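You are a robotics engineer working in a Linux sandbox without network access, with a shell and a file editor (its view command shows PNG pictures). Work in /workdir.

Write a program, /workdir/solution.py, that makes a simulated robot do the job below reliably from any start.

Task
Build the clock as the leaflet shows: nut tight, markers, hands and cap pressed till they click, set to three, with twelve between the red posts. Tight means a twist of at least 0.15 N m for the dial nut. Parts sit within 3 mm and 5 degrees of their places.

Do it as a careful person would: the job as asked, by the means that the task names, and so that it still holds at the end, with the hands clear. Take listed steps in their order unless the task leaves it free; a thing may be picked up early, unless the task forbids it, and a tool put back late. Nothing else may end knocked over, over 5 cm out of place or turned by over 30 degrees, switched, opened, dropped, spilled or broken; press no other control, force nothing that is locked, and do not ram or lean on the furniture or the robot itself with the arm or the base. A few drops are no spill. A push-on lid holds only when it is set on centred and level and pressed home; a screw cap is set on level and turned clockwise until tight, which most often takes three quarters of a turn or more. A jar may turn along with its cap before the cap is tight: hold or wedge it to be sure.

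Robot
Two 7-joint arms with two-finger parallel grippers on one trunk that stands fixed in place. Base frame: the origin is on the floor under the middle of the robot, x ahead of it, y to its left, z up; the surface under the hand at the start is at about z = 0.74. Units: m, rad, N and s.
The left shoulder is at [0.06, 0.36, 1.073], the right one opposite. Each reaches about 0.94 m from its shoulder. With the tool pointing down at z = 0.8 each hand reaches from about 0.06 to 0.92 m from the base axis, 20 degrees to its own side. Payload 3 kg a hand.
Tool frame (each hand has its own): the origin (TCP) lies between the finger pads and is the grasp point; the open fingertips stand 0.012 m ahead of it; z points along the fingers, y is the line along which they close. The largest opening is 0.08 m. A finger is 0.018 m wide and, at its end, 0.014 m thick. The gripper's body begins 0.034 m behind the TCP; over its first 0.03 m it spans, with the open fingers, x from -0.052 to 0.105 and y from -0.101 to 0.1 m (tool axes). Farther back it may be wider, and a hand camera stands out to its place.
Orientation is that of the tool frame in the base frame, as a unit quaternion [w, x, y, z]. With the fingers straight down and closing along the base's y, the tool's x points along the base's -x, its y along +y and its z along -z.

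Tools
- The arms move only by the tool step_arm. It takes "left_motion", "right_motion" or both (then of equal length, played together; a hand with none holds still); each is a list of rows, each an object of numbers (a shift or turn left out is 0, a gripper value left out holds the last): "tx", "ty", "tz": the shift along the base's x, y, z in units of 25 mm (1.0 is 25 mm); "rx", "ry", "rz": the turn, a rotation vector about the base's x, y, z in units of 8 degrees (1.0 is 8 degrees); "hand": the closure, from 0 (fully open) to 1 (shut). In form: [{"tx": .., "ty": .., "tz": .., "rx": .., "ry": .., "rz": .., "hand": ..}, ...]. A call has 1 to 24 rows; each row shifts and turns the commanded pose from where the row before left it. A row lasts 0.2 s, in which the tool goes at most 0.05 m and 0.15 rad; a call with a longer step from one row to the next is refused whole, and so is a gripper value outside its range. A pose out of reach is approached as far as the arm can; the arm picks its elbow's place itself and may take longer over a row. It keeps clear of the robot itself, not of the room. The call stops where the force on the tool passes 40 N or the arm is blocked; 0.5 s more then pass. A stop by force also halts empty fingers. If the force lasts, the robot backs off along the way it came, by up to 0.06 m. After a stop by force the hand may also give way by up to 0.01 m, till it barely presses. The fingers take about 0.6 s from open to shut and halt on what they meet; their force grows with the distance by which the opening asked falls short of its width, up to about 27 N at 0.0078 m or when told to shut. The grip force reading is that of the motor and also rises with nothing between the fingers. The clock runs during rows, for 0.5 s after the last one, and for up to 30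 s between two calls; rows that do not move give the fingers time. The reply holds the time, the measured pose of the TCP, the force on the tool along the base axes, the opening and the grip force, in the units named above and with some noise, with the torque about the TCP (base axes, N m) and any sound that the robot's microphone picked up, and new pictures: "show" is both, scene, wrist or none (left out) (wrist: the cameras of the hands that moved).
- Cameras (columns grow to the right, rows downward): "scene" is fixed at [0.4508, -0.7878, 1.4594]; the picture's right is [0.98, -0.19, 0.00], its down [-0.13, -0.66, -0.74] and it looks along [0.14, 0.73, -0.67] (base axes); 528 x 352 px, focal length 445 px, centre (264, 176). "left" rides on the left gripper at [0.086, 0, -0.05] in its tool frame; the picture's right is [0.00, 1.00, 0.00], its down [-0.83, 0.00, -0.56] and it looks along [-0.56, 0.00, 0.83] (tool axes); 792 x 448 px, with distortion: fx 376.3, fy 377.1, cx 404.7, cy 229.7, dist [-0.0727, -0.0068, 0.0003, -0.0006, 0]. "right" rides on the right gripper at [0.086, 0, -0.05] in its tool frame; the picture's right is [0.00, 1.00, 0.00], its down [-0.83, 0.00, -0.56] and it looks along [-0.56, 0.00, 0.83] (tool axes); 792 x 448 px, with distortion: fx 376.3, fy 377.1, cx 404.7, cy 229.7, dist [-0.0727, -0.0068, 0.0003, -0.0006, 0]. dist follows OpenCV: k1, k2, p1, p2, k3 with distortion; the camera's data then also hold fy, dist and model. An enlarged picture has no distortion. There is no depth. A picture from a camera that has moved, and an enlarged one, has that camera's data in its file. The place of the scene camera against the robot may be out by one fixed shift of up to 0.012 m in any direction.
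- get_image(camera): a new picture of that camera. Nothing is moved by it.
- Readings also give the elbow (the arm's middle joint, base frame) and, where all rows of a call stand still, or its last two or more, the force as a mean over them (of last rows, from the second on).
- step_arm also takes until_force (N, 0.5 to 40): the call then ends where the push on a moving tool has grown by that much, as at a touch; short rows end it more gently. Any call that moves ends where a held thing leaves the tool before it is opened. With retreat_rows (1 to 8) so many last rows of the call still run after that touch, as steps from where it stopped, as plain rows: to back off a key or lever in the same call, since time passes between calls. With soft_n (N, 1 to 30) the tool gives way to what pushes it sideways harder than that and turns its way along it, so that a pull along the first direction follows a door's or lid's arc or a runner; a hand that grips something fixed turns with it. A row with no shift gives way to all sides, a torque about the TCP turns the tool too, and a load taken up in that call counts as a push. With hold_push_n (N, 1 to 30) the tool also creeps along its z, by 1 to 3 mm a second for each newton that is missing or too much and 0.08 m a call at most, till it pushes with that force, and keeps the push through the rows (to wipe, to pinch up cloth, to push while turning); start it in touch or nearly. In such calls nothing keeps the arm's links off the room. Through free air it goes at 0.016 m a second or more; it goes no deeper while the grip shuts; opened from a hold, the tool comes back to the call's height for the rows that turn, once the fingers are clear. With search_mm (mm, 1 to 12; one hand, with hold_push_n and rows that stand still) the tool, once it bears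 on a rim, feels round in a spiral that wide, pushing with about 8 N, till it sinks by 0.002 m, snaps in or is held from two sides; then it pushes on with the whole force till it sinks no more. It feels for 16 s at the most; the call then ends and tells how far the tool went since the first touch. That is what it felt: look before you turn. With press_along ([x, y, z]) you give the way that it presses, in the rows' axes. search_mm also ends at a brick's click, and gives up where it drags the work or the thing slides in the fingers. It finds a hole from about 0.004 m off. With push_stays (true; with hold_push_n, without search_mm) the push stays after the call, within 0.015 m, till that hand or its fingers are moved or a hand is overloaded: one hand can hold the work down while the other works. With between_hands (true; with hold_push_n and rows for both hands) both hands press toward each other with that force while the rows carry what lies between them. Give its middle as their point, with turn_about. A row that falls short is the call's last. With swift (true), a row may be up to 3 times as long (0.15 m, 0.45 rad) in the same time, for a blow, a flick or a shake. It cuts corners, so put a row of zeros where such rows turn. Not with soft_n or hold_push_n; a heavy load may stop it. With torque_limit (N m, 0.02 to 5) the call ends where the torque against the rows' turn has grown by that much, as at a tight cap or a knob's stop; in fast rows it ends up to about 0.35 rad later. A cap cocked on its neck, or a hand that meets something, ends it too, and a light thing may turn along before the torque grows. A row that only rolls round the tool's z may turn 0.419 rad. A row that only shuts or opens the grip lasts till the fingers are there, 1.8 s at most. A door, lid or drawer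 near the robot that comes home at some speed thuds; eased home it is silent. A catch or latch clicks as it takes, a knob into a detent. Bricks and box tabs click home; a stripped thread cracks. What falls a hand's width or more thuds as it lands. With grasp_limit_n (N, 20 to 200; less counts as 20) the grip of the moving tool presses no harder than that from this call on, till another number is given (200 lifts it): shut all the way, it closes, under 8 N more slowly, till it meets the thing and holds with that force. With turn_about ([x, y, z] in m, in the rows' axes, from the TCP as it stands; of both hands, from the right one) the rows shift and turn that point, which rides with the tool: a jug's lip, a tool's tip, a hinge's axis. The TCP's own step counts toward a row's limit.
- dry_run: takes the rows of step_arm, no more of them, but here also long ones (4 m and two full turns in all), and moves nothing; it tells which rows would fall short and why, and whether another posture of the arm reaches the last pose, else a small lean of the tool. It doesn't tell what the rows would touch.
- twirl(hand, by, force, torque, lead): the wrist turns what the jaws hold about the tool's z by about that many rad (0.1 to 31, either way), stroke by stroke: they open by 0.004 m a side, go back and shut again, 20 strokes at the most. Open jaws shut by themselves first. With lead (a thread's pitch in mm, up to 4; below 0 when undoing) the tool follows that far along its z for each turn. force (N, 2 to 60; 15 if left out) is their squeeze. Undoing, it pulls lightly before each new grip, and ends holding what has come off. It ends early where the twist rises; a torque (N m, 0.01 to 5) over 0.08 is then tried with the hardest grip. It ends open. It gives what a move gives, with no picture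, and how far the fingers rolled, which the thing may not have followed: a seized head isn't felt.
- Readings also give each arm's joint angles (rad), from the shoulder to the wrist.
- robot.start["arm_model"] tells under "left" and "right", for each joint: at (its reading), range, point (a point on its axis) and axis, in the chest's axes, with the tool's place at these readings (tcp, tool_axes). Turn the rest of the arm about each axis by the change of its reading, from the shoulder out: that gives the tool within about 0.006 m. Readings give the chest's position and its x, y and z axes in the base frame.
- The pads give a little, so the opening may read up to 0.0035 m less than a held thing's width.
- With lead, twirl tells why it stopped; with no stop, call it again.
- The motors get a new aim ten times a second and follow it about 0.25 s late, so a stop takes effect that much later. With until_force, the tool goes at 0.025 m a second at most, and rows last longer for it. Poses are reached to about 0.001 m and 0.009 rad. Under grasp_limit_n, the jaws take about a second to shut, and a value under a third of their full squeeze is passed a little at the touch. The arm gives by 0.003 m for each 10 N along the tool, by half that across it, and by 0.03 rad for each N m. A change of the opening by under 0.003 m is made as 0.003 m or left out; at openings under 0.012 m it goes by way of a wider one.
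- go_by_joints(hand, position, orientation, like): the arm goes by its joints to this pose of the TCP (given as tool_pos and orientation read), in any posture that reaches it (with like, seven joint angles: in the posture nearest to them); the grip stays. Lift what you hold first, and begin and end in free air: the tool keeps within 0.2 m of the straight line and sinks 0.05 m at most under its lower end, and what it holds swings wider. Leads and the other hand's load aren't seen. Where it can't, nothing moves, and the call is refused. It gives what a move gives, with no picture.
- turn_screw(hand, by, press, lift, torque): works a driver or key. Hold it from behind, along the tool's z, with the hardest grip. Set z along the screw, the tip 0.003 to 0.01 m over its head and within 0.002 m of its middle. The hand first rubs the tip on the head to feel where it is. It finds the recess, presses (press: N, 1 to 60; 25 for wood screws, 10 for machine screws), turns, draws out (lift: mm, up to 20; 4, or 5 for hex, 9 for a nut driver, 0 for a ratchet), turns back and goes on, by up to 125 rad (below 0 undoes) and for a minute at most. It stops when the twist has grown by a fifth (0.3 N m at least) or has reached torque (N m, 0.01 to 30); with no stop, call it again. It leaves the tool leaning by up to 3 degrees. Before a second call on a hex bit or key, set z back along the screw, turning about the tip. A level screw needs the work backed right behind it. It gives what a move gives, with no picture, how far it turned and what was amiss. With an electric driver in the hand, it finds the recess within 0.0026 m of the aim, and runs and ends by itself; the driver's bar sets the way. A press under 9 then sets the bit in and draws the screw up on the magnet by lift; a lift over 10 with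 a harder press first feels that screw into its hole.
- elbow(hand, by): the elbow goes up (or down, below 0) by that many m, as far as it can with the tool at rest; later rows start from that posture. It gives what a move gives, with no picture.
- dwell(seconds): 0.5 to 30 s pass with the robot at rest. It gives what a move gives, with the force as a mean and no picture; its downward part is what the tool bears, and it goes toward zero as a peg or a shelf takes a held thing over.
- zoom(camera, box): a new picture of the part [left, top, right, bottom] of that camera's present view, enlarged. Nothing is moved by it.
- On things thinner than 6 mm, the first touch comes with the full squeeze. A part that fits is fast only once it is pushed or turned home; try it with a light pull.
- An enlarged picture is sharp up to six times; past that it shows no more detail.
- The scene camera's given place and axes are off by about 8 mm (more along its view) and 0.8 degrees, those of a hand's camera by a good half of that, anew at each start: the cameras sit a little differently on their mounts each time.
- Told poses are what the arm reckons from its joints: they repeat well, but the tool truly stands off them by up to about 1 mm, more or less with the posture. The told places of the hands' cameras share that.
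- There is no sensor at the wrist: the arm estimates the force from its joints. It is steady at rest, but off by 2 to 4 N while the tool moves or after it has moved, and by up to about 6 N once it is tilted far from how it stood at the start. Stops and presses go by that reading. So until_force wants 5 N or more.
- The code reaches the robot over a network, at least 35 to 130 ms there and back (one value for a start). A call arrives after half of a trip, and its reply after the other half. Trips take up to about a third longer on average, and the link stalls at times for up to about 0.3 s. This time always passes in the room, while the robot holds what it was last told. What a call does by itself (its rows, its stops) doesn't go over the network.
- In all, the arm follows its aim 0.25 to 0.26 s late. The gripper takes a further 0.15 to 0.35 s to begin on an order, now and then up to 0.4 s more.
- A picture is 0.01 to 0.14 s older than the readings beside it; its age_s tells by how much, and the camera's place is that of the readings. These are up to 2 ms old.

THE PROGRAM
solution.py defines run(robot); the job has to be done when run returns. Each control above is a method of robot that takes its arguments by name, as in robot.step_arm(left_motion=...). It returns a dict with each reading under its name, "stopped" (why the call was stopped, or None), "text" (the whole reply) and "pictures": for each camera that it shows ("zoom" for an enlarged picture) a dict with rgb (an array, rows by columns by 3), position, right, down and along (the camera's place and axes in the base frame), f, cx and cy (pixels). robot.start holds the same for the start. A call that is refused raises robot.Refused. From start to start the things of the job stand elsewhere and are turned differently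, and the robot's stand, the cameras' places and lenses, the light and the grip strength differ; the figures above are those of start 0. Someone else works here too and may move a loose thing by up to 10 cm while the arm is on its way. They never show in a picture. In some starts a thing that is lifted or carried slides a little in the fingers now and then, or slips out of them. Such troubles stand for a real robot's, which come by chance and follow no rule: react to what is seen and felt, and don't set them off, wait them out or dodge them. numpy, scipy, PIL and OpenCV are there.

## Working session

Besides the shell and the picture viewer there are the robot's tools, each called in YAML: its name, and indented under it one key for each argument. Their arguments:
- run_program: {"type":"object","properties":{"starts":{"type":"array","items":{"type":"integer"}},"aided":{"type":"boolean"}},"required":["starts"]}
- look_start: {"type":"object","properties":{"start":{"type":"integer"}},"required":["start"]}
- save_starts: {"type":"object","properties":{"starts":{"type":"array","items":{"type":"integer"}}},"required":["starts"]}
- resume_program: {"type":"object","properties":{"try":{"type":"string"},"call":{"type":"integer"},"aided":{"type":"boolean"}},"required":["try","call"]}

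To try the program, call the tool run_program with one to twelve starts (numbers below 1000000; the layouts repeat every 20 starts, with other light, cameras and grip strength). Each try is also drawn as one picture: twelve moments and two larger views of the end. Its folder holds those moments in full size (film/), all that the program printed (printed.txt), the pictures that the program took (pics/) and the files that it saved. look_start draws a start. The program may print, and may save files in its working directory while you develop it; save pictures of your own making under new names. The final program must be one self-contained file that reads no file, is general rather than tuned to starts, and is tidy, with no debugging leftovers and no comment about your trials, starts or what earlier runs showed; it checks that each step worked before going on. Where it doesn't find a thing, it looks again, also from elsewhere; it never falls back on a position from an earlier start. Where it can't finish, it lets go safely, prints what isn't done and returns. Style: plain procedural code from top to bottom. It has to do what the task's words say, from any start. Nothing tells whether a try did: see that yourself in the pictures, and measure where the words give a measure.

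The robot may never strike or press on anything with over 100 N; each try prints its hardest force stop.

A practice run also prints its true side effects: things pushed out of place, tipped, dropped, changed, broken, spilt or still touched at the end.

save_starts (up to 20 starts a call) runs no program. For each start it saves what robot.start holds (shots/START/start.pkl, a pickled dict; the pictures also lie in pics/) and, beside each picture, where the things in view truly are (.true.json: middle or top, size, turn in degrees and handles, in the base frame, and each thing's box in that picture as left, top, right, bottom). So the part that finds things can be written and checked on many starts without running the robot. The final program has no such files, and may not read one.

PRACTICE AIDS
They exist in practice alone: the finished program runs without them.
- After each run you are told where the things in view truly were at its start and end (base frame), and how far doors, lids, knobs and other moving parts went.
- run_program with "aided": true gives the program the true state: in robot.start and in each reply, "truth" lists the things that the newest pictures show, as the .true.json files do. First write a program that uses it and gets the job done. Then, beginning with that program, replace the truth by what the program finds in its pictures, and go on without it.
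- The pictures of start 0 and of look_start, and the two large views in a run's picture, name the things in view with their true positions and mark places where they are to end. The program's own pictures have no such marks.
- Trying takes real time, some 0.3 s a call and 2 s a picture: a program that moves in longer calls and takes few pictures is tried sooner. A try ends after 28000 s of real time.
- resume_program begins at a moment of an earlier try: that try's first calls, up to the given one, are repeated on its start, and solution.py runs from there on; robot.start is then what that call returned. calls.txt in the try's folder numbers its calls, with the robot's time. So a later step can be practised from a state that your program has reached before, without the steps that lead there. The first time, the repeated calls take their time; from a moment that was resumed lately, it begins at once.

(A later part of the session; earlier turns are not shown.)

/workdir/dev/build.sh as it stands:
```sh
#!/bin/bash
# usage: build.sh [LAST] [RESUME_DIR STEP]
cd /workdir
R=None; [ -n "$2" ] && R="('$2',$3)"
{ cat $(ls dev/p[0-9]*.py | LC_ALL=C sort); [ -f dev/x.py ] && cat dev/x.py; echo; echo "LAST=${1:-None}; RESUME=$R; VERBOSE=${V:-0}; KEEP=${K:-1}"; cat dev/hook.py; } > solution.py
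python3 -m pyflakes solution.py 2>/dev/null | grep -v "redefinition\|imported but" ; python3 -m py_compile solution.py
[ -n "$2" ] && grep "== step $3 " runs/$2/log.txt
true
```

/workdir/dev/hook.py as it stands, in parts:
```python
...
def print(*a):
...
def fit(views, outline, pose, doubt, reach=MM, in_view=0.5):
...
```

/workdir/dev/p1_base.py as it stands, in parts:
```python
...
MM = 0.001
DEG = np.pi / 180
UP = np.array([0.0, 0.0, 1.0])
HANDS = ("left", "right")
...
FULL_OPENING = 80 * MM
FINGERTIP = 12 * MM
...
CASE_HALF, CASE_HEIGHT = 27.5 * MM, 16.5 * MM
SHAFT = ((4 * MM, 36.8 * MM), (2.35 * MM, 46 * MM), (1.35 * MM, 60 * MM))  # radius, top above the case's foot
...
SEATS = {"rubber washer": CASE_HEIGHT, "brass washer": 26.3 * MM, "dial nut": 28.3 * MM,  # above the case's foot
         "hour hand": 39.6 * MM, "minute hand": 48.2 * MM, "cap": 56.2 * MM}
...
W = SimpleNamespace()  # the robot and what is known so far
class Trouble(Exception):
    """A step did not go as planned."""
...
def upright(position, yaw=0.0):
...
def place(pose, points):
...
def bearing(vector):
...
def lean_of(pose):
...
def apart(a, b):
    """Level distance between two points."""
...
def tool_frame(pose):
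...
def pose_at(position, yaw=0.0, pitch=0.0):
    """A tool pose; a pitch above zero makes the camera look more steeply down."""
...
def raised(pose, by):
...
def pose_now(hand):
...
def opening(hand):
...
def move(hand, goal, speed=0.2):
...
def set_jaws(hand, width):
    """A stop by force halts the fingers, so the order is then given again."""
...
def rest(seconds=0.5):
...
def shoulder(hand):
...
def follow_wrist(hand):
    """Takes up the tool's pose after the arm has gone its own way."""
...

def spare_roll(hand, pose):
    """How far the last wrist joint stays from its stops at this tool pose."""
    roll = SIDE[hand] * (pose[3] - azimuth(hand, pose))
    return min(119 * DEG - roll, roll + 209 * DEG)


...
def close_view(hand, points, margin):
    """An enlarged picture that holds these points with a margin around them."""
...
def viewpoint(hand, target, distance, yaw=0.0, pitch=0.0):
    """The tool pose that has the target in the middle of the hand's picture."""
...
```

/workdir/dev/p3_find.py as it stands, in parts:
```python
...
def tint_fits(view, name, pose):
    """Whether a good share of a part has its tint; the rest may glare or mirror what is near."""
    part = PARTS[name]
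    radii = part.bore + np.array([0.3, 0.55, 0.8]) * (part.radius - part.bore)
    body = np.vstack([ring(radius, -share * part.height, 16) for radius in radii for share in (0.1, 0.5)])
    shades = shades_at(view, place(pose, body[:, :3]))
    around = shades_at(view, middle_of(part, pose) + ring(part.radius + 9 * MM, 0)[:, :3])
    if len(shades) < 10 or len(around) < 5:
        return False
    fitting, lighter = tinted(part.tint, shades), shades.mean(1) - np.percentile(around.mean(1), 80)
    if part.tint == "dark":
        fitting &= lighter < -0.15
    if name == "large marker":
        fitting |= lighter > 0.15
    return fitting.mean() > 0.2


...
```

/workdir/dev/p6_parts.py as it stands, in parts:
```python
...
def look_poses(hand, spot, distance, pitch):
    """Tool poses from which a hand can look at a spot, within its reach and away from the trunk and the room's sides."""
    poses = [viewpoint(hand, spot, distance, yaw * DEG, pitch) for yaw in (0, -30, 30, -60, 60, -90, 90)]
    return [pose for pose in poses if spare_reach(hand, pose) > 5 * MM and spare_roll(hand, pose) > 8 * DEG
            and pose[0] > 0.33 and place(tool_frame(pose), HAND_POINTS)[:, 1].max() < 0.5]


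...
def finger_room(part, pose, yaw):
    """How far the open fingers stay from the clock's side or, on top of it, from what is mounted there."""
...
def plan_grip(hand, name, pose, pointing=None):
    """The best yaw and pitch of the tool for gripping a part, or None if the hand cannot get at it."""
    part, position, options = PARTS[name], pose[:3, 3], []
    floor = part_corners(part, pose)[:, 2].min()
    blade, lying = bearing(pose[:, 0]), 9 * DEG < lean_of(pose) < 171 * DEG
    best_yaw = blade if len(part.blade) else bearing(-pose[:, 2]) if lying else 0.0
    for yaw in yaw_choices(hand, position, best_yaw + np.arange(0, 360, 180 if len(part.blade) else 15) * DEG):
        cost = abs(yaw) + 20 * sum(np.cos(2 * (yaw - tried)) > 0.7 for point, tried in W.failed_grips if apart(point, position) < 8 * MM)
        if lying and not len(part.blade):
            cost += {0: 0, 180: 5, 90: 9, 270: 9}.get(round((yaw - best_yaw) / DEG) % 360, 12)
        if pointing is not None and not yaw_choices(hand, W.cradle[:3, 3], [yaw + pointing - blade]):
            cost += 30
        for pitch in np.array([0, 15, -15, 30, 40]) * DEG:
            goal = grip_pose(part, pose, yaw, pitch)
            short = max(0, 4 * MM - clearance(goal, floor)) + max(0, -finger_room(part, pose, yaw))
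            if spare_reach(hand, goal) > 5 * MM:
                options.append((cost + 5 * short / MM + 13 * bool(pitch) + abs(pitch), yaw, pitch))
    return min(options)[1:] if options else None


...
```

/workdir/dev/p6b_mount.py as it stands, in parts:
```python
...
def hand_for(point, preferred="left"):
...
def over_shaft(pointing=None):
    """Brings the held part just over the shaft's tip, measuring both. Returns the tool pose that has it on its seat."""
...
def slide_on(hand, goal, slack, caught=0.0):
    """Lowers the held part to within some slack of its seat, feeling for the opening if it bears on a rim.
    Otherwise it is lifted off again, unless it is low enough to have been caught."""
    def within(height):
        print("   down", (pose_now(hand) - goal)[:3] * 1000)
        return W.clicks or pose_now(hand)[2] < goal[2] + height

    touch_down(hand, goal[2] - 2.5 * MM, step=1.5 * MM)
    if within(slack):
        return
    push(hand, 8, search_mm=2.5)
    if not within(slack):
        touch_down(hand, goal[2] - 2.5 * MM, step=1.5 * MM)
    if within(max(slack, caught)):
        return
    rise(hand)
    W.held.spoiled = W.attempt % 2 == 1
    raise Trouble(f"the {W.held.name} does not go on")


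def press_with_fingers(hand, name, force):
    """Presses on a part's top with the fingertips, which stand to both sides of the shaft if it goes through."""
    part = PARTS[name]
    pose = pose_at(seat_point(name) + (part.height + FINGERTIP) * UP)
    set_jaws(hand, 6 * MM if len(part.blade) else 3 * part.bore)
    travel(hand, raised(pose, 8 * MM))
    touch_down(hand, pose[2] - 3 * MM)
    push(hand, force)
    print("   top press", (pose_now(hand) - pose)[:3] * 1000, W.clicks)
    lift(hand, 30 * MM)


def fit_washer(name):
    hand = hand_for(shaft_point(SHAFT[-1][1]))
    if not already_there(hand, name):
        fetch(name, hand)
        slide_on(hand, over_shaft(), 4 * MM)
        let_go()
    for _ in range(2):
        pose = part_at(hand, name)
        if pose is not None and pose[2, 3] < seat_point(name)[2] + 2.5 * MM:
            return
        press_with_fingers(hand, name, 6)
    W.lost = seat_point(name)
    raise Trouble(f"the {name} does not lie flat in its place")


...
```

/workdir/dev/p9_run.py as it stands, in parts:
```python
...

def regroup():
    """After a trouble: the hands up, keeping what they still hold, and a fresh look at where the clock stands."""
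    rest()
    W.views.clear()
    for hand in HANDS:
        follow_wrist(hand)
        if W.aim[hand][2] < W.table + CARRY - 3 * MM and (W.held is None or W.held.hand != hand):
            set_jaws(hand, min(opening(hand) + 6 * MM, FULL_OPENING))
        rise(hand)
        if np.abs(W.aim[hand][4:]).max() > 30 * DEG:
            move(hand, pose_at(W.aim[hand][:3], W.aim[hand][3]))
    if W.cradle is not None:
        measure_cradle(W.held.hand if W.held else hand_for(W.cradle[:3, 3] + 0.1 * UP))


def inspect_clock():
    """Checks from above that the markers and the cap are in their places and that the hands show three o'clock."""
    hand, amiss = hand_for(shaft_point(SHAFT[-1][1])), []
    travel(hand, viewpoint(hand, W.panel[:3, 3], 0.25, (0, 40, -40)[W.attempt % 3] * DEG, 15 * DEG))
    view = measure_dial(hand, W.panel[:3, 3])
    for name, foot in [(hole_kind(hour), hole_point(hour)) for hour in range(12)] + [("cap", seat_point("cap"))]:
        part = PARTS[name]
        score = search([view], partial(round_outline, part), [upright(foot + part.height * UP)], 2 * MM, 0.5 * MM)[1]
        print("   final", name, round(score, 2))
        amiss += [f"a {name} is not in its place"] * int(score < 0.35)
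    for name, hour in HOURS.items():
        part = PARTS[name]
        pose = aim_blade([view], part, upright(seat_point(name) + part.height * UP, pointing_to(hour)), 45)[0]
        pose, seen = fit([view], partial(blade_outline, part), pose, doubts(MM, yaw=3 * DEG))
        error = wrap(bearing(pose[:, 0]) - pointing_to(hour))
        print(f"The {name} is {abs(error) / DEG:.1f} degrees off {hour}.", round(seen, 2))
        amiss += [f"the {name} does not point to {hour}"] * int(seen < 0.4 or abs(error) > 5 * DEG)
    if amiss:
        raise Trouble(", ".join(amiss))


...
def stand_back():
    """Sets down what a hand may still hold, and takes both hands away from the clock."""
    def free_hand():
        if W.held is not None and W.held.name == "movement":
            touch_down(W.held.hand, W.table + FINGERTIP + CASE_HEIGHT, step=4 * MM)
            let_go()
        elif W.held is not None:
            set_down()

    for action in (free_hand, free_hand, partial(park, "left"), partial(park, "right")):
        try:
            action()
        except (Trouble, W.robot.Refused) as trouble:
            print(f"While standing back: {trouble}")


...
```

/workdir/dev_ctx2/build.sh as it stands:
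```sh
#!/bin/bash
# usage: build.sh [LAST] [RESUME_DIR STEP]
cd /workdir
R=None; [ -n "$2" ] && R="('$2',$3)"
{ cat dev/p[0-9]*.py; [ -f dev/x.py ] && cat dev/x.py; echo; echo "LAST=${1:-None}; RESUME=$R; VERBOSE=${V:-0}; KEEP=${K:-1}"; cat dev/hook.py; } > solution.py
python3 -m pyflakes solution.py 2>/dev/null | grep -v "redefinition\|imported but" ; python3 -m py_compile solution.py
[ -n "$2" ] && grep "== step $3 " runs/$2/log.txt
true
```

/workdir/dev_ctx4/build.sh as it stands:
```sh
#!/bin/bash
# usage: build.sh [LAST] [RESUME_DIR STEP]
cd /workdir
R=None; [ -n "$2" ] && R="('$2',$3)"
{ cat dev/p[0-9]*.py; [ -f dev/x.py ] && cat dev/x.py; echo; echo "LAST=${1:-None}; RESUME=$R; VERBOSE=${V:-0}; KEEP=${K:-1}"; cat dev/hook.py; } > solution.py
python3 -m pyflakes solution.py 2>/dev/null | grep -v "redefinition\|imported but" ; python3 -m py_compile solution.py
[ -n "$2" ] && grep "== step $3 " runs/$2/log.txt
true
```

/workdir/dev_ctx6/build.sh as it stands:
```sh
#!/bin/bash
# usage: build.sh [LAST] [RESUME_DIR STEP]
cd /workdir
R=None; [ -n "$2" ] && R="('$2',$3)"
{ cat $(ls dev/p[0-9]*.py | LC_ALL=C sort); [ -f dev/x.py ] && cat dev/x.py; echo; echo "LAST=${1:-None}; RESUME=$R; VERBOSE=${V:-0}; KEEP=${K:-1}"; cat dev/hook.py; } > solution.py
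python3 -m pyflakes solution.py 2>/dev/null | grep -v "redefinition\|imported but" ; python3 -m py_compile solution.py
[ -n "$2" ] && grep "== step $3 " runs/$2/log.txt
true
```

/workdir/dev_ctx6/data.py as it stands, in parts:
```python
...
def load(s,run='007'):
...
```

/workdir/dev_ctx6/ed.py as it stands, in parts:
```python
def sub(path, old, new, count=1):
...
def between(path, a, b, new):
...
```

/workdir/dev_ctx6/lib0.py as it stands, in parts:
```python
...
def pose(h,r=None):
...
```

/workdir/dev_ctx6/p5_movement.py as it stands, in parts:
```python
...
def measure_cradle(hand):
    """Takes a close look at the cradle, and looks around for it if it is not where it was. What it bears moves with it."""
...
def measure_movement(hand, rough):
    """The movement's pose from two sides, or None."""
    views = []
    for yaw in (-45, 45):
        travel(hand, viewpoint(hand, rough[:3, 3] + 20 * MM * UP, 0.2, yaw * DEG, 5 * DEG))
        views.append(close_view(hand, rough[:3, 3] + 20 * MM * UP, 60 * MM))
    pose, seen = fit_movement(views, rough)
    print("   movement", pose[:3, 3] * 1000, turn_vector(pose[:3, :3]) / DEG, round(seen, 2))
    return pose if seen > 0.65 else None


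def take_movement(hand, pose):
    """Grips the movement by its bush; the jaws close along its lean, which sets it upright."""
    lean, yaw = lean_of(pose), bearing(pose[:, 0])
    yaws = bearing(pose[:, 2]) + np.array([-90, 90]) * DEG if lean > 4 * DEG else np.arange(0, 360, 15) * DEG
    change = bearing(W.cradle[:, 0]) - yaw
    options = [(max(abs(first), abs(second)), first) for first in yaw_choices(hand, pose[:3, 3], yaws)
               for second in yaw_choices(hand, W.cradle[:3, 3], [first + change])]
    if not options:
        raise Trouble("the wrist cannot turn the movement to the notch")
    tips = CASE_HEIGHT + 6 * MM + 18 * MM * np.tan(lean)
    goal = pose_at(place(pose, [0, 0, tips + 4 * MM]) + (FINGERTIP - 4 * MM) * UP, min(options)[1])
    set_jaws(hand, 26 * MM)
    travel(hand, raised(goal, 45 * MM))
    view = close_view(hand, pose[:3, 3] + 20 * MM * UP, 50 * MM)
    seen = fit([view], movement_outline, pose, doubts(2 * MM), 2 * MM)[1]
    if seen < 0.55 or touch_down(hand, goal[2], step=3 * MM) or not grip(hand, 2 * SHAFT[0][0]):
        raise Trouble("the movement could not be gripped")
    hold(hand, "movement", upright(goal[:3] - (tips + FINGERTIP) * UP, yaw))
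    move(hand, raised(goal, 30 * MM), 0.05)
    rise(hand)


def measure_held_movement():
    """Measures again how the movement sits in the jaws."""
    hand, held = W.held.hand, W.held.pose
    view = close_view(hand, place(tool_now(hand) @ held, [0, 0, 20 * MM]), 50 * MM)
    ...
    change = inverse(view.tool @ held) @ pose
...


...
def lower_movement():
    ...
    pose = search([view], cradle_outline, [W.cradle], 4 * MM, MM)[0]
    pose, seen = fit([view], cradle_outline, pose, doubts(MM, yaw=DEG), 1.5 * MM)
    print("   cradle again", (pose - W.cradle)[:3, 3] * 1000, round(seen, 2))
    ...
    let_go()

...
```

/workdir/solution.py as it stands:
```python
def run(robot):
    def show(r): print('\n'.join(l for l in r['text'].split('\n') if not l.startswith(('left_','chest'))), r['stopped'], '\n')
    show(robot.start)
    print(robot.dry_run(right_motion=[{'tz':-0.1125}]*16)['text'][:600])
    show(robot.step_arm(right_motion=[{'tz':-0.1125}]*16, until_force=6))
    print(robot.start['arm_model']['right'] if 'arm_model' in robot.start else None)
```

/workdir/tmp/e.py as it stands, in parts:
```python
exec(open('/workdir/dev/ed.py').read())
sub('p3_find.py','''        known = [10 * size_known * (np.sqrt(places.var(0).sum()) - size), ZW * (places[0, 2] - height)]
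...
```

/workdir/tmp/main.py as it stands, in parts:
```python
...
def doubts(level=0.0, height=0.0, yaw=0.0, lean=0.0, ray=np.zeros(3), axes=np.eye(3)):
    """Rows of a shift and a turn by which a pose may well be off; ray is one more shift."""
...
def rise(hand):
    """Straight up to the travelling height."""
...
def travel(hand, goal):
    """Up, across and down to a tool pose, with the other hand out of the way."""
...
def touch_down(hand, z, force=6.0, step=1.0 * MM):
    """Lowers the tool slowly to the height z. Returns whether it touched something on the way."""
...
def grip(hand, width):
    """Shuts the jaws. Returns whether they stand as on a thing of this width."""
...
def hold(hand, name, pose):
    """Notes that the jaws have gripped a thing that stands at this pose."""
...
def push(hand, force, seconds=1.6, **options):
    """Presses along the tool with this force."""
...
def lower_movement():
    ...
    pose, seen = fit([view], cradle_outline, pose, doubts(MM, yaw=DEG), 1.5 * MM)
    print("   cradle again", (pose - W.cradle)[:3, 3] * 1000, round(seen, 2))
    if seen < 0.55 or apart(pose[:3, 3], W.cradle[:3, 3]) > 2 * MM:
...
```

```bash
cd /workdir; ls shots | sort -n | tr '\n' ' '; python3 - <<'E'
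import json,glob,numpy as np,os
for s in range(20):
    things={}
    for f in glob.glob(f'shots/{s}/**/*.true.json',recursive=True):
        d=json.load(open(f)); d=d['things'] if isinstance(d,dict) and 'things' in d else d
        for t in d:
            p=t.get('middle') or t.get('top'); things[(t['name'],round(p[0],2),round(p[1],2))]=p
    out=[]
    for (n,_,_),p in things.items():
        sh=(0.06,0.36) if p[1]>0 else (0.06,-0.36)
        out.append((round(np.hypot(p[0]-sh[0],p[1]-sh[1]),3),n))
    print(s,sorted(out)[:3])
E
```

```text
0 1 2 3 4 5 6 7 8 9 10 11 12 13 14 15 16 17 18 19 Traceback (most recent call last):
  File "<stdin>", line 7, in <module>
TypeError: 'NoneType' object is not subscriptable
```

```bash
cd /workdir; cat dev/p7_panel.py
```

```text
# ---------------------------------------------------------------- the panel
# It is too wide for one pair of jaws and too low to be pinched by its faces, so it is carried between the
# shut left fingers and the two open right fingers, which lean so that their tips reach under its edges.

def square(pose):
    """The same square thing with its x axis toward the side that faces most nearly forward."""
    yaw = bearing(pose[:, 0])
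    return pose @ upright((0, 0, 0), wrap(yaw, np.pi / 2) - yaw)


def measure_panel(hand, rough):
    travel(hand, viewpoint(hand, rough[:3, 3], 0.24, 0.0, 15 * DEG))
    view = close_view(hand, place(rough, hole_places()), 35 * MM)
    pose = search([view], panel_outline, turned(rough, np.arange(-8, 9) * DEG), 16 * MM, MM)[0]
    pose = fit([view], panel_outline, pose, doubts(4 * MM, 8 * MM, 3 * DEG, 4 * DEG), 4 * MM)[0]
    pose, seen = fit([view], panel_outline, pose, doubts(2 * MM, MM, 2 * DEG, 0.5 * DEG))
    print("   panel", pose[:3, 3] * 1000, turn_vector(pose[:3, :3]) / DEG, round(seen, 2))
    return pose if seen > 0.6 else None


def locate_panel():
    for view in look_around("right"):
        rough = find_panel(view, W.table + PANEL_ON_BLOCK)
        panel = None if rough is None else measure_panel("right", rough)
        if panel is not None:
            return square(panel)
    raise Trouble("the panel was not found")


def panel_grips(panel):
    """For each hand, the tool pose at which its fingers just touch the panel's lower edge."""
    grips = {}
    for hand, x in (("left", -38 * MM), ("right", -12 * MM)):
        edge = place(panel, [x, SIDE[hand] * PANEL_HALF, -PANEL_THICKNESS])
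        if hand == "left":
            pose = pose_at(edge, azimuth(hand, edge) - 170 * DEG, 22 * DEG)
            touch = [8.5 * MM, 12 * MM, 9 * MM]
        else:
            pose = pose_at(edge, bearing(panel[:, 0]) + 90 * DEG, -10 * DEG)
            touch = [-9 * MM, 0, 7 * MM]
        pose[:3] -= tool_frame(pose)[:3, :3] @ touch
        grips[hand] = pose
    return grips


def shifted(pose, shift):
    return pose + np.r_[shift, 0, 0, 0]


def drag_panel(panel, shift):
    """Slides the panel on what bears it with the two right fingertips. Returns its new pose."""
    hand = "right"
    start = pose_at(panel[:3, 3] + FINGERTIP * UP)
    set_jaws(hand, 24 * MM)
    travel(hand, raised(start, 8 * MM))
    touch_down(hand, start[2] - 6 * MM, 8)
    push(hand, 10, 1.0)
    play(lines({hand: shifted(W.aim[hand], shift)}, 0.02), hold_push_n=10)
    lift(hand, 40 * MM)
    moved = measure_panel(hand, frame(shift) @ panel)
    return locate_panel() if moved is None else square(moved)


def panel_in_hands(guess):
    """The pose of the panel between the hands, as the left camera sees it."""
    view = close_view("left", place(guess, hole_places()), 20 * MM)
    pose = search([view], panel_outline, turned(guess, np.arange(-4, 5) * DEG), 8 * MM, 0.5 * MM)[0]
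    pose, seen = fit([view], panel_outline, pose, doubts(2 * MM, 3 * MM, 2 * DEG, 1.5 * DEG), 1.5 * MM)
    print("   carried", pose[:3, 3] * 1000, (pose - guess)[:3, 3] * 1000, turn_vector(pose[:3, :3]) / DEG, round(seen, 2))
    if seen < 0.4:
        raise Trouble("the panel is not between the hands")
    return pose


def carry(panel, goal, speed):
    """Moves both hands as one, so that the panel goes from one pose to another. Returns where it then is."""
    change = np.r_[goal[:3, 3] - panel[:3, 3], turn_vector(goal[:3, :3] @ panel[:3, :3].T)]
    steps = int(np.ceil(max(1, (np.linalg.norm(change[:3]) + 0.15 * np.linalg.norm(change[3:])) / (0.2 * speed))))
    moves = [frame(panel[:3, 3] + share * change[:3], turn(share * change[3:]) @ panel[:3, :3]) @ inverse(panel)
             for share in np.arange(1, steps + 1) / steps]
    stopped = play({hand: [tool_pose(step @ tool_frame(W.aim[hand]), W.aim[hand][3]) for step in moves] for hand in HANDS})
    if stopped:
        raise Trouble(f"carrying the panel was stopped: {stopped}")
    return panel_in_hands(goal)


def across():
    """The level direction from the left hand to the right one."""
    return unit(np.r_[(W.aim["right"] - W.aim["left"])[:2], 0])


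def close_hands(by, speed):
    play(lines({hand: shifted(W.aim[hand], SIDE[hand] * by * across()) for hand in HANDS}, speed))


def clasp_panel(panel):
    """Brings a hand to either side of the panel and presses them together."""
    grips, gap = panel_grips(panel), 7 * MM
    print("   spare", [(round(spare_reach(h, grips[h]), 3), round(spare_roll(h, grips[h]) / DEG)) for h in HANDS])
    inward = unit(np.r_[(grips["right"] - grips["left"])[:2], 0])
    wide = {hand: shifted(grips[hand], -SIDE[hand] * gap * inward) for hand in HANDS}
    set_jaws("left", 0)
    set_jaws("right", FULL_OPENING)
    travel("right", raised(wide["right"], 0.1))
    cross("left", shifted(wide["left"], [-0.08, 0.12, 0.1]))
    move("left", raised(wide["left"], 0.1))
    move_hands({hand: raised(wide[hand], 20 * MM) for hand in HANDS}, 0.1)
    if apart(panel_in_hands(panel)[:3, 3], panel[:3, 3]) > 5 * MM or any(touch_down(hand, wide[hand][2], 8, 2 * MM) for hand in HANDS):
        raise Trouble("the hands do not come down beside the panel")
    rest()
    free = {hand: reading(hand, "contact_force") for hand in HANDS}
    close_hands(gap, 0.02)
    for _ in range(16):
        rest()
        squeeze = [-SIDE[hand] * (reading(hand, "contact_force") - free[hand]) @ inward for hand in HANDS]
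        if np.mean(squeeze) > 15:
            print("   squeeze", np.array(squeeze), _)
            return
        close_hands(0.8 * MM, 0.02)
    raise Trouble("the hands do not close on the panel")


def cradle_stayed(panel):
    """Whether the left camera, past the carried panel, sees the cradle where it was."""
    view = close_view("left", place(W.cradle, [(x, y, SEAT) for x in (-0.1, 0.1) for y in (-0.1, 0.1)]), 10 * MM)
    hide(view, place(panel, [(x, y, z) for x in (-0.093, 0.093) for y in (-0.093, 0.093) for z in (0, -PANEL_THICKNESS)]))
    cradle, cradle_score = search([view], cradle_outline, [W.cradle], 8 * MM, MM)
    movement, movement_score = search([view], movement_outline, [W.movement], 8 * MM, MM)
    print("   stayed", (cradle - W.cradle)[:3, 3] * 1000, round(cradle_score, 2), (movement - W.movement)[:3, 3] * 1000, round(movement_score, 2))
    return any(score > 0.25 and apart(pose[:3, 3], former[:3, 3]) < 3.5 * MM
               for score, pose, former in ((cradle_score, cradle, W.cradle), (movement_score, movement, W.movement)))


def carry_panel(panel):
    """Lifts the clasped panel over the shaft and lowers it down the bush, trying a little to each side if it bears on it.
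    If the cradle has been moved meanwhile, the panel goes back onto its block."""
    def over(height, aside=np.zeros(3)):
        return upright(shaft_point(height + PANEL_THICKNESS) + aside, bearing(square(W.cradle)[:, 0]))

    home, high, bush = panel_in_hands(panel), over(SHAFT[-1][1] + 15 * MM), SHAFT[0][1]
    lifted = frame((high[2, 3] - home[2, 3]) * UP) @ home
    panel = carry(home, lifted, 0.03)
    panel = carry(panel, frame(0.17 * unit((lifted - high)[:3, 3])) @ high, 0.06)
    if not cradle_stayed(panel):
        carry(carry(panel, lifted, 0.06), frame(-2 * MM * UP) @ home, 0.02)
        raise Trouble("the cradle is not where it was")
    panel = carry(panel, high, 0.06)
    panel = carry(panel, over(SHAFT[-1][1] + 3 * MM), 0.015)
    for aside in [np.zeros(3), *(0.8 * MM * heading(np.arange(6) * np.pi / 3))]:
        panel = carry(panel, over(bush + 2 * MM, aside), 0.015)
        panel = carry(panel, over(bush - 3 * MM, aside), 0.015)
        if panel[2, 3] < over(bush - 1.5 * MM)[2, 3]:
            panel = carry(panel, over(27 * MM), 0.015)
            carry(panel, over(22 * MM), 0.015)
            return


def seat_panel():
    views = []
    for yaw in (-45, 45):
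        travel("left", viewpoint("left", shaft_point(40 * MM), 0.17, yaw * DEG, 0.0))
        views.append(close_view("left", shaft_point(40 * MM), 30 * MM))
    measure_shaft(views, partial(shaft_outline, above=27 * MM))
    panel = locate_panel()
    if apart(panel[:3, 3], W.movement[:3, 3]) > 12 * MM:
        for _ in range(2):
            short = 22 * MM - spare_reach("left", panel_grips(panel)["left"])
            shift = min(0.75 * short, 42 * MM - W.dragged)
            if shift > 4 * MM:
                moved = drag_panel(panel, shift * panel[:3, :3] @ np.array([-1, 1, 0]))
                W.dragged, panel = W.dragged + np.abs(moved - panel)[:2, 3].max(), moved
        try:
            W.two = True
            clasp_panel(panel)
            carry_panel(panel)
        finally:
            close_hands(-10 * MM, 0.01)
            W.aim = {hand: pose_now(hand) for hand in HANDS}
            move_hands({hand: raised(W.aim[hand], max(0.0, W.table + 0.17 - W.aim[hand][2])) for hand in HANDS}, 0.1)
            W.two = False
        W.views.clear()
        panel = measure_panel("right", W.panel)
    for _ in range(4):
        if panel is None:
            break
        if abs(panel[2, 3] - W.panel[2, 3]) < 1.5 * MM and lean_of(panel) < 1.2 * DEG and apart(panel[:3, 3], W.cradle[:3, 3]) < 3 * MM:
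            W.panel_seated = True
            return
        panel = drag_panel(panel, np.r_[(W.cradle - panel)[:2, 3], 0])
    raise Trouble("the panel does not lie in the cradle")
```

```bash
cd /workdir; python3 - <<'E'
import json,glob,numpy as np,os
f=glob.glob('shots/0/**/*.true.json',recursive=True); print(f); d=json.load(open(f[0])); print(str(d)[:500])
for s in range(20):
    things={}
    for f in glob.glob(f'shots/{s}/**/*.true.json',recursive=True):
        d=json.load(open(f)); d=d['things'] if isinstance(d,dict) and 'things' in d else d
        for t in d:
            p=t.get('middle') or t.get('top') or t.get('position')
            if p: things[(t['name'],round(p[0],2),round(p[1],2))]=p
    out=[]
    for (n,_,_),p in things.items():
        sh=(0.06,0.36) if p[1]>0 else (0.06,-0.36)
        out.append((float(round(np.hypot(p[0]-sh[0],p[1]-sh[1]),3)),n))
    print(s,sorted(out)[:3])
E
```

```text
['shots/0/pics/000_scene.true.json', 'shots/0/pics/000_right.true.json', 'shots/0/pics/000_left.true.json']
{'time_s': 0.0, 'things': [{'name': 'clock cradle', 'centre': [0.66, -0.115, 0.772], 'size': [0.206, 0.206, 0.063], 'yaw': -81.0, 'tilt': 0, 'foot_top_z': [0.74, 0.803], 'box': [242, 147, 366, 250]}, {'name': 'clock movement', 'centre': [0.485, -0.291, 0.779], 'size': [0.055, 0.074, 0.06], 'yaw': 26.0, 'tilt': 0, 'foot_top_z': [0.749, 0.809], 'box': [215, 261, 255, 299]}, {'name': 'rubber washer', 'centre': [0.664, 0.209, 0.758], 'size': [0.026, 0.026, 0.004], 'yaw': -87.0, 'tilt': 0, 'foot_top_
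0 []
1 []
2 []
3 []
4 []
5 []
6 []
7 []
8 []
9 []
10 []
11 []
12 []
13 []
14 []
15 []
16 []
17 []
18 []
19 []
```

```bash
cd /workdir; python3 - <<'E'
import json,glob,numpy as np,os
for s in range(20):
    things={}
    for f in glob.glob(f'shots/{s}/**/*.true.json',recursive=True):
        for t in json.load(open(f))['things']:
            p=t.get('centre')
            if p: things[(t['name'],round(p[0],2),round(p[1],2))]=p
    out=[]
    for (n,_,_),p in things.items():
        sh=(0.06,0.36) if p[1]>0 else (0.06,-0.36)
        out.append((float(round(np.hypot(p[0]-sh[0],p[1]-sh[1]),3)),n[:9],round(p[0],2),round(p[1],2)))
    print(s,sorted(out)[:3])
E
```

```text
0 [(0.431, 'clock mov', 0.48, -0.29), (0.477, 'large mar', 0.51, 0.2), (0.496, 'large mar', 0.51, 0.15)]
1 [(0.338, 'large mar', 0.39, 0.3), (0.349, 'large mar', 0.39, 0.26), (0.364, 'large mar', 0.39, 0.21)]
2 [(0.385, 'clock mov', 0.43, -0.26), (0.417, 'large mar', 0.47, 0.26), (0.427, 'large mar', 0.46, 0.21)]
3 [(0.508, 'large mar', 0.56, 0.26), (0.509, 'clock mov', 0.57, -0.3), (0.52, 'large mar', 0.56, 0.21)]
4 [(0.431, 'clock mov', 0.45, -0.18), (0.447, 'large mar', 0.51, 0.31), (0.454, 'large mar', 0.51, 0.27)]
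5 [(0.401, 'clock mov', 0.46, -0.3), (0.448, 'large mar', 0.5, 0.26), (0.462, 'large mar', 0.5, 0.21)]
6 [(0.32, 'clock mov', 0.37, -0.29), (0.329, 'large mar', 0.35, 0.21), (0.352, 'large mar', 0.35, 0.17)]
7 [(0.397, 'clock mov', 0.43, -0.5), (0.42, 'large mar', 0.45, 0.21), (0.438, 'large mar', 0.45, 0.17)]
8 [(0.457, 'clock mov', 0.52, -0.39), (0.468, 'large mar', 0.51, 0.21), (0.485, 'large mar', 0.51, 0.17)]
9 [(0.475, 'clock mov', 0.54, -0.34), (0.478, 'large mar', 0.52, 0.21), (0.493, 'large mar', 0.51, 0.17)]
10 [(0.284, 'clock mov', 0.34, -0.29), (0.354, 'large mar', 0.39, 0.23), (0.369, 'large mar', 0.38, 0.18)]
11 [(0.416, 'large mar', 0.44, 0.2), (0.431, 'clock mov', 0.49, -0.32), (0.438, 'large mar', 0.45, 0.15)]
12 [(0.406, 'clock mov', 0.44, -0.51), (0.428, 'large mar', 0.46, 0.21), (0.443, 'large mar', 0.46, 0.17)]
13 [(0.384, 'clock mov', 0.44, -0.32), (0.421, 'large mar', 0.46, 0.21), (0.439, 'large mar', 0.46, 0.17)]
14 [(0.318, 'clock mov', 0.37, -0.3), (0.358, 'large mar', 0.41, 0.26), (0.373, 'large mar', 0.41, 0.22)]
15 [(0.417, 'clock mov', 0.48, -0.35), (0.438, 'large mar', 0.47, 0.2), (0.459, 'large mar', 0.47, 0.15)]
16 [(0.358, 'large mar', 0.41, 0.26), (0.373, 'large mar', 0.41, 0.22), (0.387, 'clock mov', 0.44, -0.3)]
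17 [(0.398, 'large mar', 0.46, 0.31), (0.406, 'large mar', 0.46, 0.27), (0.418, 'large mar', 0.46, 0.22)]
18 [(0.381, 'clock mov', 0.44, -0.33), (0.422, 'large mar', 0.47, 0.25), (0.435, 'large mar', 0.47, 0.2)]
19 [(0.291, 'clock mov', 0.34, -0.3), (0.348, 'large mar', 0.38, 0.22), (0.369, 'large mar', 0.38, 0.17)]
```

```bash
cd /workdir; grep -h "cradle again" runs/02[0-9]*/log.txt | sed 's/  */ /g' | tr '\n' ';' | sed 's/cradle again//g'; echo; ls runs/029_start50/v026*; python3 dev/m.py 029_start50 1 900 262 2>&1 | tail -1; cat dev/m.py | head -20
```

```text
  [-0.07 0.97 0. ] 0.94;  [-0.21 -0.44 0. ] 0.95;  [-0.17 -0.87 0. ] 0.91;  [-0.12 -0.78 0. ] 0.81;  [0.29 0.24 0. ] 0.93;  [ 0.29 -0.05 0. ] 0.94;  [-0.17 -0.63 0. ] 0.89;  [-0.14 0.16 0. ] 0.84;  [ 0.22 -0.26 0. ] 0.81;  [-0.01 0.2 0. ] 0.92;  [-0.16 0.28 0. ] 0.84;  [-0.04 -0.35 0. ] 0.92;  [ 0.38 -0.65 0. ] 0.91;  [-0.03 -0. 0. ] 0.98;  [0.06 0.43 0. ] 0.95;  [0.17 0. 0. ] 0.94;  [-0.05 0.03 0. ] 0.95;  [ 0.07 -0.07 0. ] 0.94;  [-0.04 -0.06 0. ] 0.9;  [-0.16 0.94 0. ] 0.93;  [ 0.23 -0.77 0. ] 0.77;  [ 0.24 -0.55 0. ] 0.93;  [-0.15 0.27 0. ] 0.94;  [-0.17 1.09 0. ] 0.49;
runs/029_start50/v0262.jpg
runs/029_start50/v0262.pkl
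import sys,cv2,numpy as np,glob
# m.py RUN cols width n1 n2 ... (a-b ranges)
run=sys.argv[1]; cols=int(sys.argv[2]); w=int(sys.argv[3]); fs=[]
allf=sorted(glob.glob(f'/workdir/runs/{run}/v*.jpg'))
for a in sys.argv[4:]:
    lo,hi=(a.split('-')+[a])[:2]
    fs+=[f for f in allf if int(lo)<=int(f[-8:-4])<=int(hi)]
h=int(w*.5657); ims=[cv2.resize(cv2.imread(f),(w,h),interpolation=cv2.INTER_AREA) for f in fs]
while len(ims)%cols: ims.append(0*ims[0])
cv2.imwrite('/workdir/tmp/a.png',np.vstack([np.hstack(ims[i:i+cols]) for i in range(0,len(ims),cols)]))
```

View /workdir/tmp/a.png

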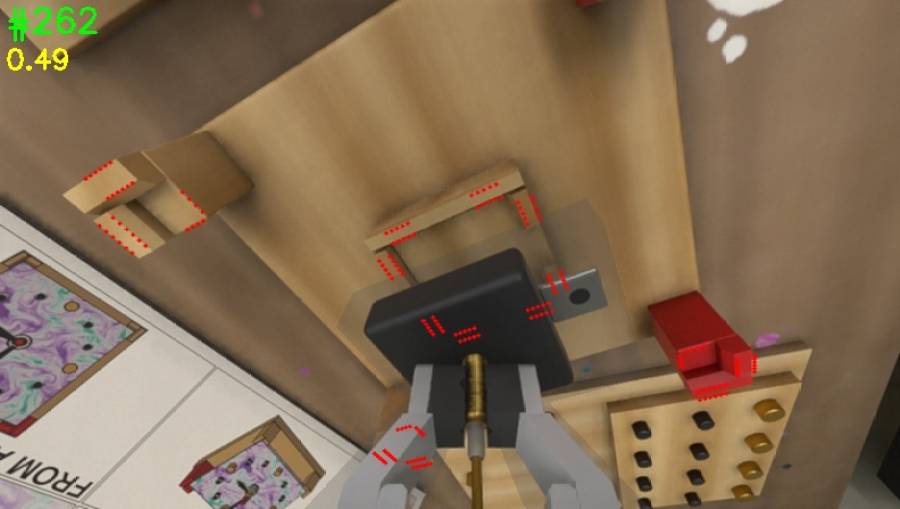

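```bash
cd /workdir; cat > tmp/e1.py <<'E'
exec(open('dev/ed.py').read())
sub('dev/p3_find.py','''    if part.tint == "dark":
        fitting &= lighter < -0.15
''','''    on_dark_case = name == "rubber washer" and apart(pose[:3, 3], W.movement[:3, 3]) < CASE_HALF
    if part.tint == "dark" and not on_dark_case:
        fitting &= lighter < -0.15
''')
sub('dev/p1_base.py','''def spare_roll(hand, pose):''','''def cramped(hand, pose):
    """By how much the wrist is too near the shoulder for the elbow to fold at this tool pose."""
    return max(0.0, 0.31 - apart(pose[:3] - 0.207 * tool_frame(pose)[:3, 2], shoulder(hand)))


def spare_roll(hand, pose):''')
sub('dev/p5_movement.py','''        travel(hand, viewpoint(hand, rough[:3, 3] + 20 * MM * UP, 0.2, yaw * DEG, 5 * DEG))
''','''        poses = [viewpoint(hand, rough[:3, 3] + 20 * MM * UP, 0.2, yaw * DEG, pitch * DEG) for pitch in (5, 12, 19, 26)]
        travel(hand, min(poses, key=partial(cramped, hand)))
''')
between('dev/p5_movement.py','def take_movement','def measure_held_movement','''def take_movement(hand, pose):
    """Grips the movement by its bush; the jaws close along its lean, which sets it upright."""
    lean, yaw = lean_of(pose), bearing(pose[:, 0])
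    yaws = bearing(pose[:, 2]) + np.array([-90, 90]) * DEG if lean > 4 * DEG else np.arange(0, 360, 15) * DEG
    change, tips = bearing(W.cradle[:, 0]) - yaw, CASE_HEIGHT + 6 * MM + 18 * MM * np.tan(lean)
    position = place(pose, [0, 0, tips + 4 * MM]) + (FINGERTIP - 4 * MM) * UP
    options = [(max(abs(first), abs(second)) + 5 * abs(pitch) + cramped(hand, pose_at(position, first, pitch)) / MM, first, pitch)
               for first in yaw_choices(hand, position, yaws) for pitch in np.array([0, 6, -6, 12, -12, 18]) * DEG
               for second in yaw_choices(hand, W.cradle[:3, 3], [first + change])]
    if not options:
        raise Trouble("the wrist cannot turn the movement to the notch")
    goal = pose_at(position, *min(options)[1:])
    set_jaws(hand, 26 * MM)
    travel(hand, raised(goal, 45 * MM))
    view = close_view(hand, pose[:3, 3] + 20 * MM * UP, 50 * MM)
    seen = fit([view], movement_outline, pose, doubts(2 * MM), 2 * MM)[1]
    if seen < 0.55 or touch_down(hand, goal[2], step=3 * MM) or pose_now(hand)[2] > goal[2] + 3 * MM or not grip(hand, 2 * SHAFT[0][0]):
        raise Trouble("the movement could not be gripped")
    hold(hand, "movement", upright(goal[:3] - (tips + FINGERTIP) * UP, yaw))
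    move(hand, raised(goal, 30 * MM), 0.05)
    rise(hand)


''')
sub('dev/p5_movement.py','doubts(MM, yaw=DEG), 1.5 * MM)','doubts(MM, yaw=DEG), 1.5 * MM, 0.25)')
sub('dev/p6_parts.py','and spare_roll(hand, pose) > 8 * DEG\n            and pose[0] > 0.33','and spare_roll(hand, pose) > 8 * DEG\n            and not cramped(hand, pose) and pose[0] > 0.33')
sub('dev/p6_parts.py','max(0, -finger_room(part, pose, yaw))\n','max(0, -finger_room(part, pose, yaw)) + cramped(hand, goal) / 5\n')
sub('dev/p6b_mount.py','''    push(hand, 8, search_mm=2.5)
    if not within(slack):''','''    push(hand, 8, search_mm=2.5)
    if not within(min(slack, 4 * MM)):''')
sub('dev/p6b_mount.py','slide_on(hand, over_shaft(), 4 * MM)','slide_on(hand, over_shaft(), SHAFT[0][1] - SEATS[name] - 3 * MM)')
sub('dev/p6b_mount.py','''    travel(hand, raised(pose, 8 * MM))
    touch_down(hand, pose[2] - 3 * MM)
''','''    travel(hand, raised(pose, 20 * MM))
    touch_down(hand, pose[2] - 3 * MM, step=1.2 * MM)
''')
between('dev/p9_run.py','def regroup','def inspect_clock','''def lift_hands():
    """Takes both hands up; one that holds nothing opens first."""
    rest()
    for hand in HANDS:
        follow_wrist(hand)
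        if W.aim[hand][2] < W.table + CARRY - 3 * MM and (W.held is None or W.held.hand != hand):
            set_jaws(hand, min(opening(hand) + 8 * MM, FULL_OPENING))
        rise(hand)
        if np.abs(W.aim[hand][4:]).max() > 30 * DEG:
            move(hand, pose_at(W.aim[hand][:3], W.aim[hand][3]))


def regroup():
    """After a trouble: the hands up, and a fresh look at where the clock stands."""
    W.views.clear()
    lift_hands()
    if W.cradle is not None:
        measure_cradle(W.held.hand if W.held else hand_for(W.cradle[:3, 3] + 0.1 * UP))


''')
sub('dev/p9_run.py','for action in (free_hand, free_hand, partial','for action in (free_hand, free_hand, lift_hands, partial')
E
python3 tmp/e1.py && dev/build.sh; cat dev/ed.py
```

```text
def sub(path, old, new, count=1):
    path='/workdir/dev/'+path; s=open(path).read()
    assert old in s, (path, old[:60])
    open(path,'w').write(s.replace(old,new,count))
def between(path, a, b, new):
    path='/workdir/dev/'+path; s=open(path).read(); i=s.index(a); j=s.index(b,i+1) if b else len(s)
    open(path,'w').write(s[:i]+new+s[j:])Traceback (most recent call last):
  File "/workdir/tmp/e1.py", line 2, in <module>
    sub('dev/p3_find.py','''    if part.tint == "dark":
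    ~~~^^^^^^^^^^^^^^^^^^^^^^^^^^^^^^^^^^^^^^^^^^^^^^^^
            fitting &= lighter < -0.15
            ^^^^^^^^^^^^^^^^^^^^^^^^^^
    ...<2 lines>...
            fitting &= lighter < -0.15
            ^^^^^^^^^^^^^^^^^^^^^^^^^^
    ''')
    ^^^^
  File "<string>", line 2, in sub
FileNotFoundError: [Errno 2] No such file or directory: '/workdir/dev/dev/p3_find.py'
```

```bash
cd /workdir; sed -i "s#'dev/p#'p#g" tmp/e1.py; python3 tmp/e1.py && dev/build.sh
```

```text
(no output)
```

run_program:
  starts: [50]

```text
start 50: the program ran to its end; ended at 1231 s after 932 calls; force stops 1, the hardest at 40 N; side effects: none; picture: runs/032_start50/film.png
truly, at the start (base frame, m): clock cradle middle [0.512, -0.119, 0.772], turned 91.0 degrees; clock movement middle [0.336, -0.294, 0.779], turned -50.0 degrees; rubber washer middle [0.54, 0.207, 0.758], turned -97.0 degrees; poured panel middle [0.532, -0.365, 0.792], turned -92.0 degrees; brass washer middle [0.534, 0.153, 0.757], turned -97.0 degrees; dial nut middle [0.544, 0.098, 0.753], turned 121.0 degrees; large marker middle [0.387, 0.225, 0.761], turned -97.0 degrees; small marker middle [0.43, 0.22, 0.761], turned -97.0 degrees; small marker middle [0.425, 0.174, 0.761], turned -97.0 degrees; large marker middle [0.381, 0.179, 0.761], turned -97.0 degrees; small marker middle [0.42, 0.129, 0.761], turned -97.0 degrees; small marker middle [0.414, 0.083, 0.761], turned -97.0 degrees; large marker middle [0.376, 0.134, 0.761], turned -97.0 degrees; small marker middle [0.474, 0.215, 0.761], turned -97.0 degrees; small marker middle [0.469, 0.169, 0.761], turned -97.0 degrees; large marker middle [0.37, 0.088, 0.761], turned -97.0 degrees
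truly, at the end (base frame, m): clock cradle middle [0.509, -0.12, 0.772], turned 91.0 degrees; clock movement middle [0.499, -0.121, 0.804], turned 90.0 degrees; rubber washer middle [0.51, -0.12, 0.792], turned -100.0 degrees; poured panel middle [0.509, -0.12, 0.797], turned -89.0 degrees; brass washer middle [0.509, -0.12, 0.801], turned -110.0 degrees; dial nut middle [0.509, -0.121, 0.807], turned 97.0 degrees; large marker middle [0.436, -0.121, 0.802], turned -97.0 degrees; small marker middle [0.43, 0.22, 0.761], turned -97.0 degrees; small marker middle [0.425, 0.174, 0.761], turned -97.0 degrees; large marker middle [0.51, -0.193, 0.802], turned -98.0 degrees; small marker middle [0.42, 0.129, 0.761], turned -97.0 degrees; small marker middle [0.474, -0.184, 0.802], turned -66.0 degrees; large marker middle [0.582, -0.119, 0.802], turned -97.0 degrees; small marker middle [0.547, -0.183, 0.802], turned -97.0 degrees; small marker middle [0.572, -0.083, 0.802], turned -97.0 degrees; large marker middle [0.508, -0.047, 0.802], turned -97.0 degrees
small marker 5: the small marker is not in its place
small marker 5: 34 is not a number from 1 to 30
small marker 5: 34 is not a number from 1 to 30
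small marker 5: the small marker is not in its place
small marker 5: 34 is not a number from 1 to 30
small marker 5: 34 is not a number from 1 to 30
GAVE UP small marker 5
```

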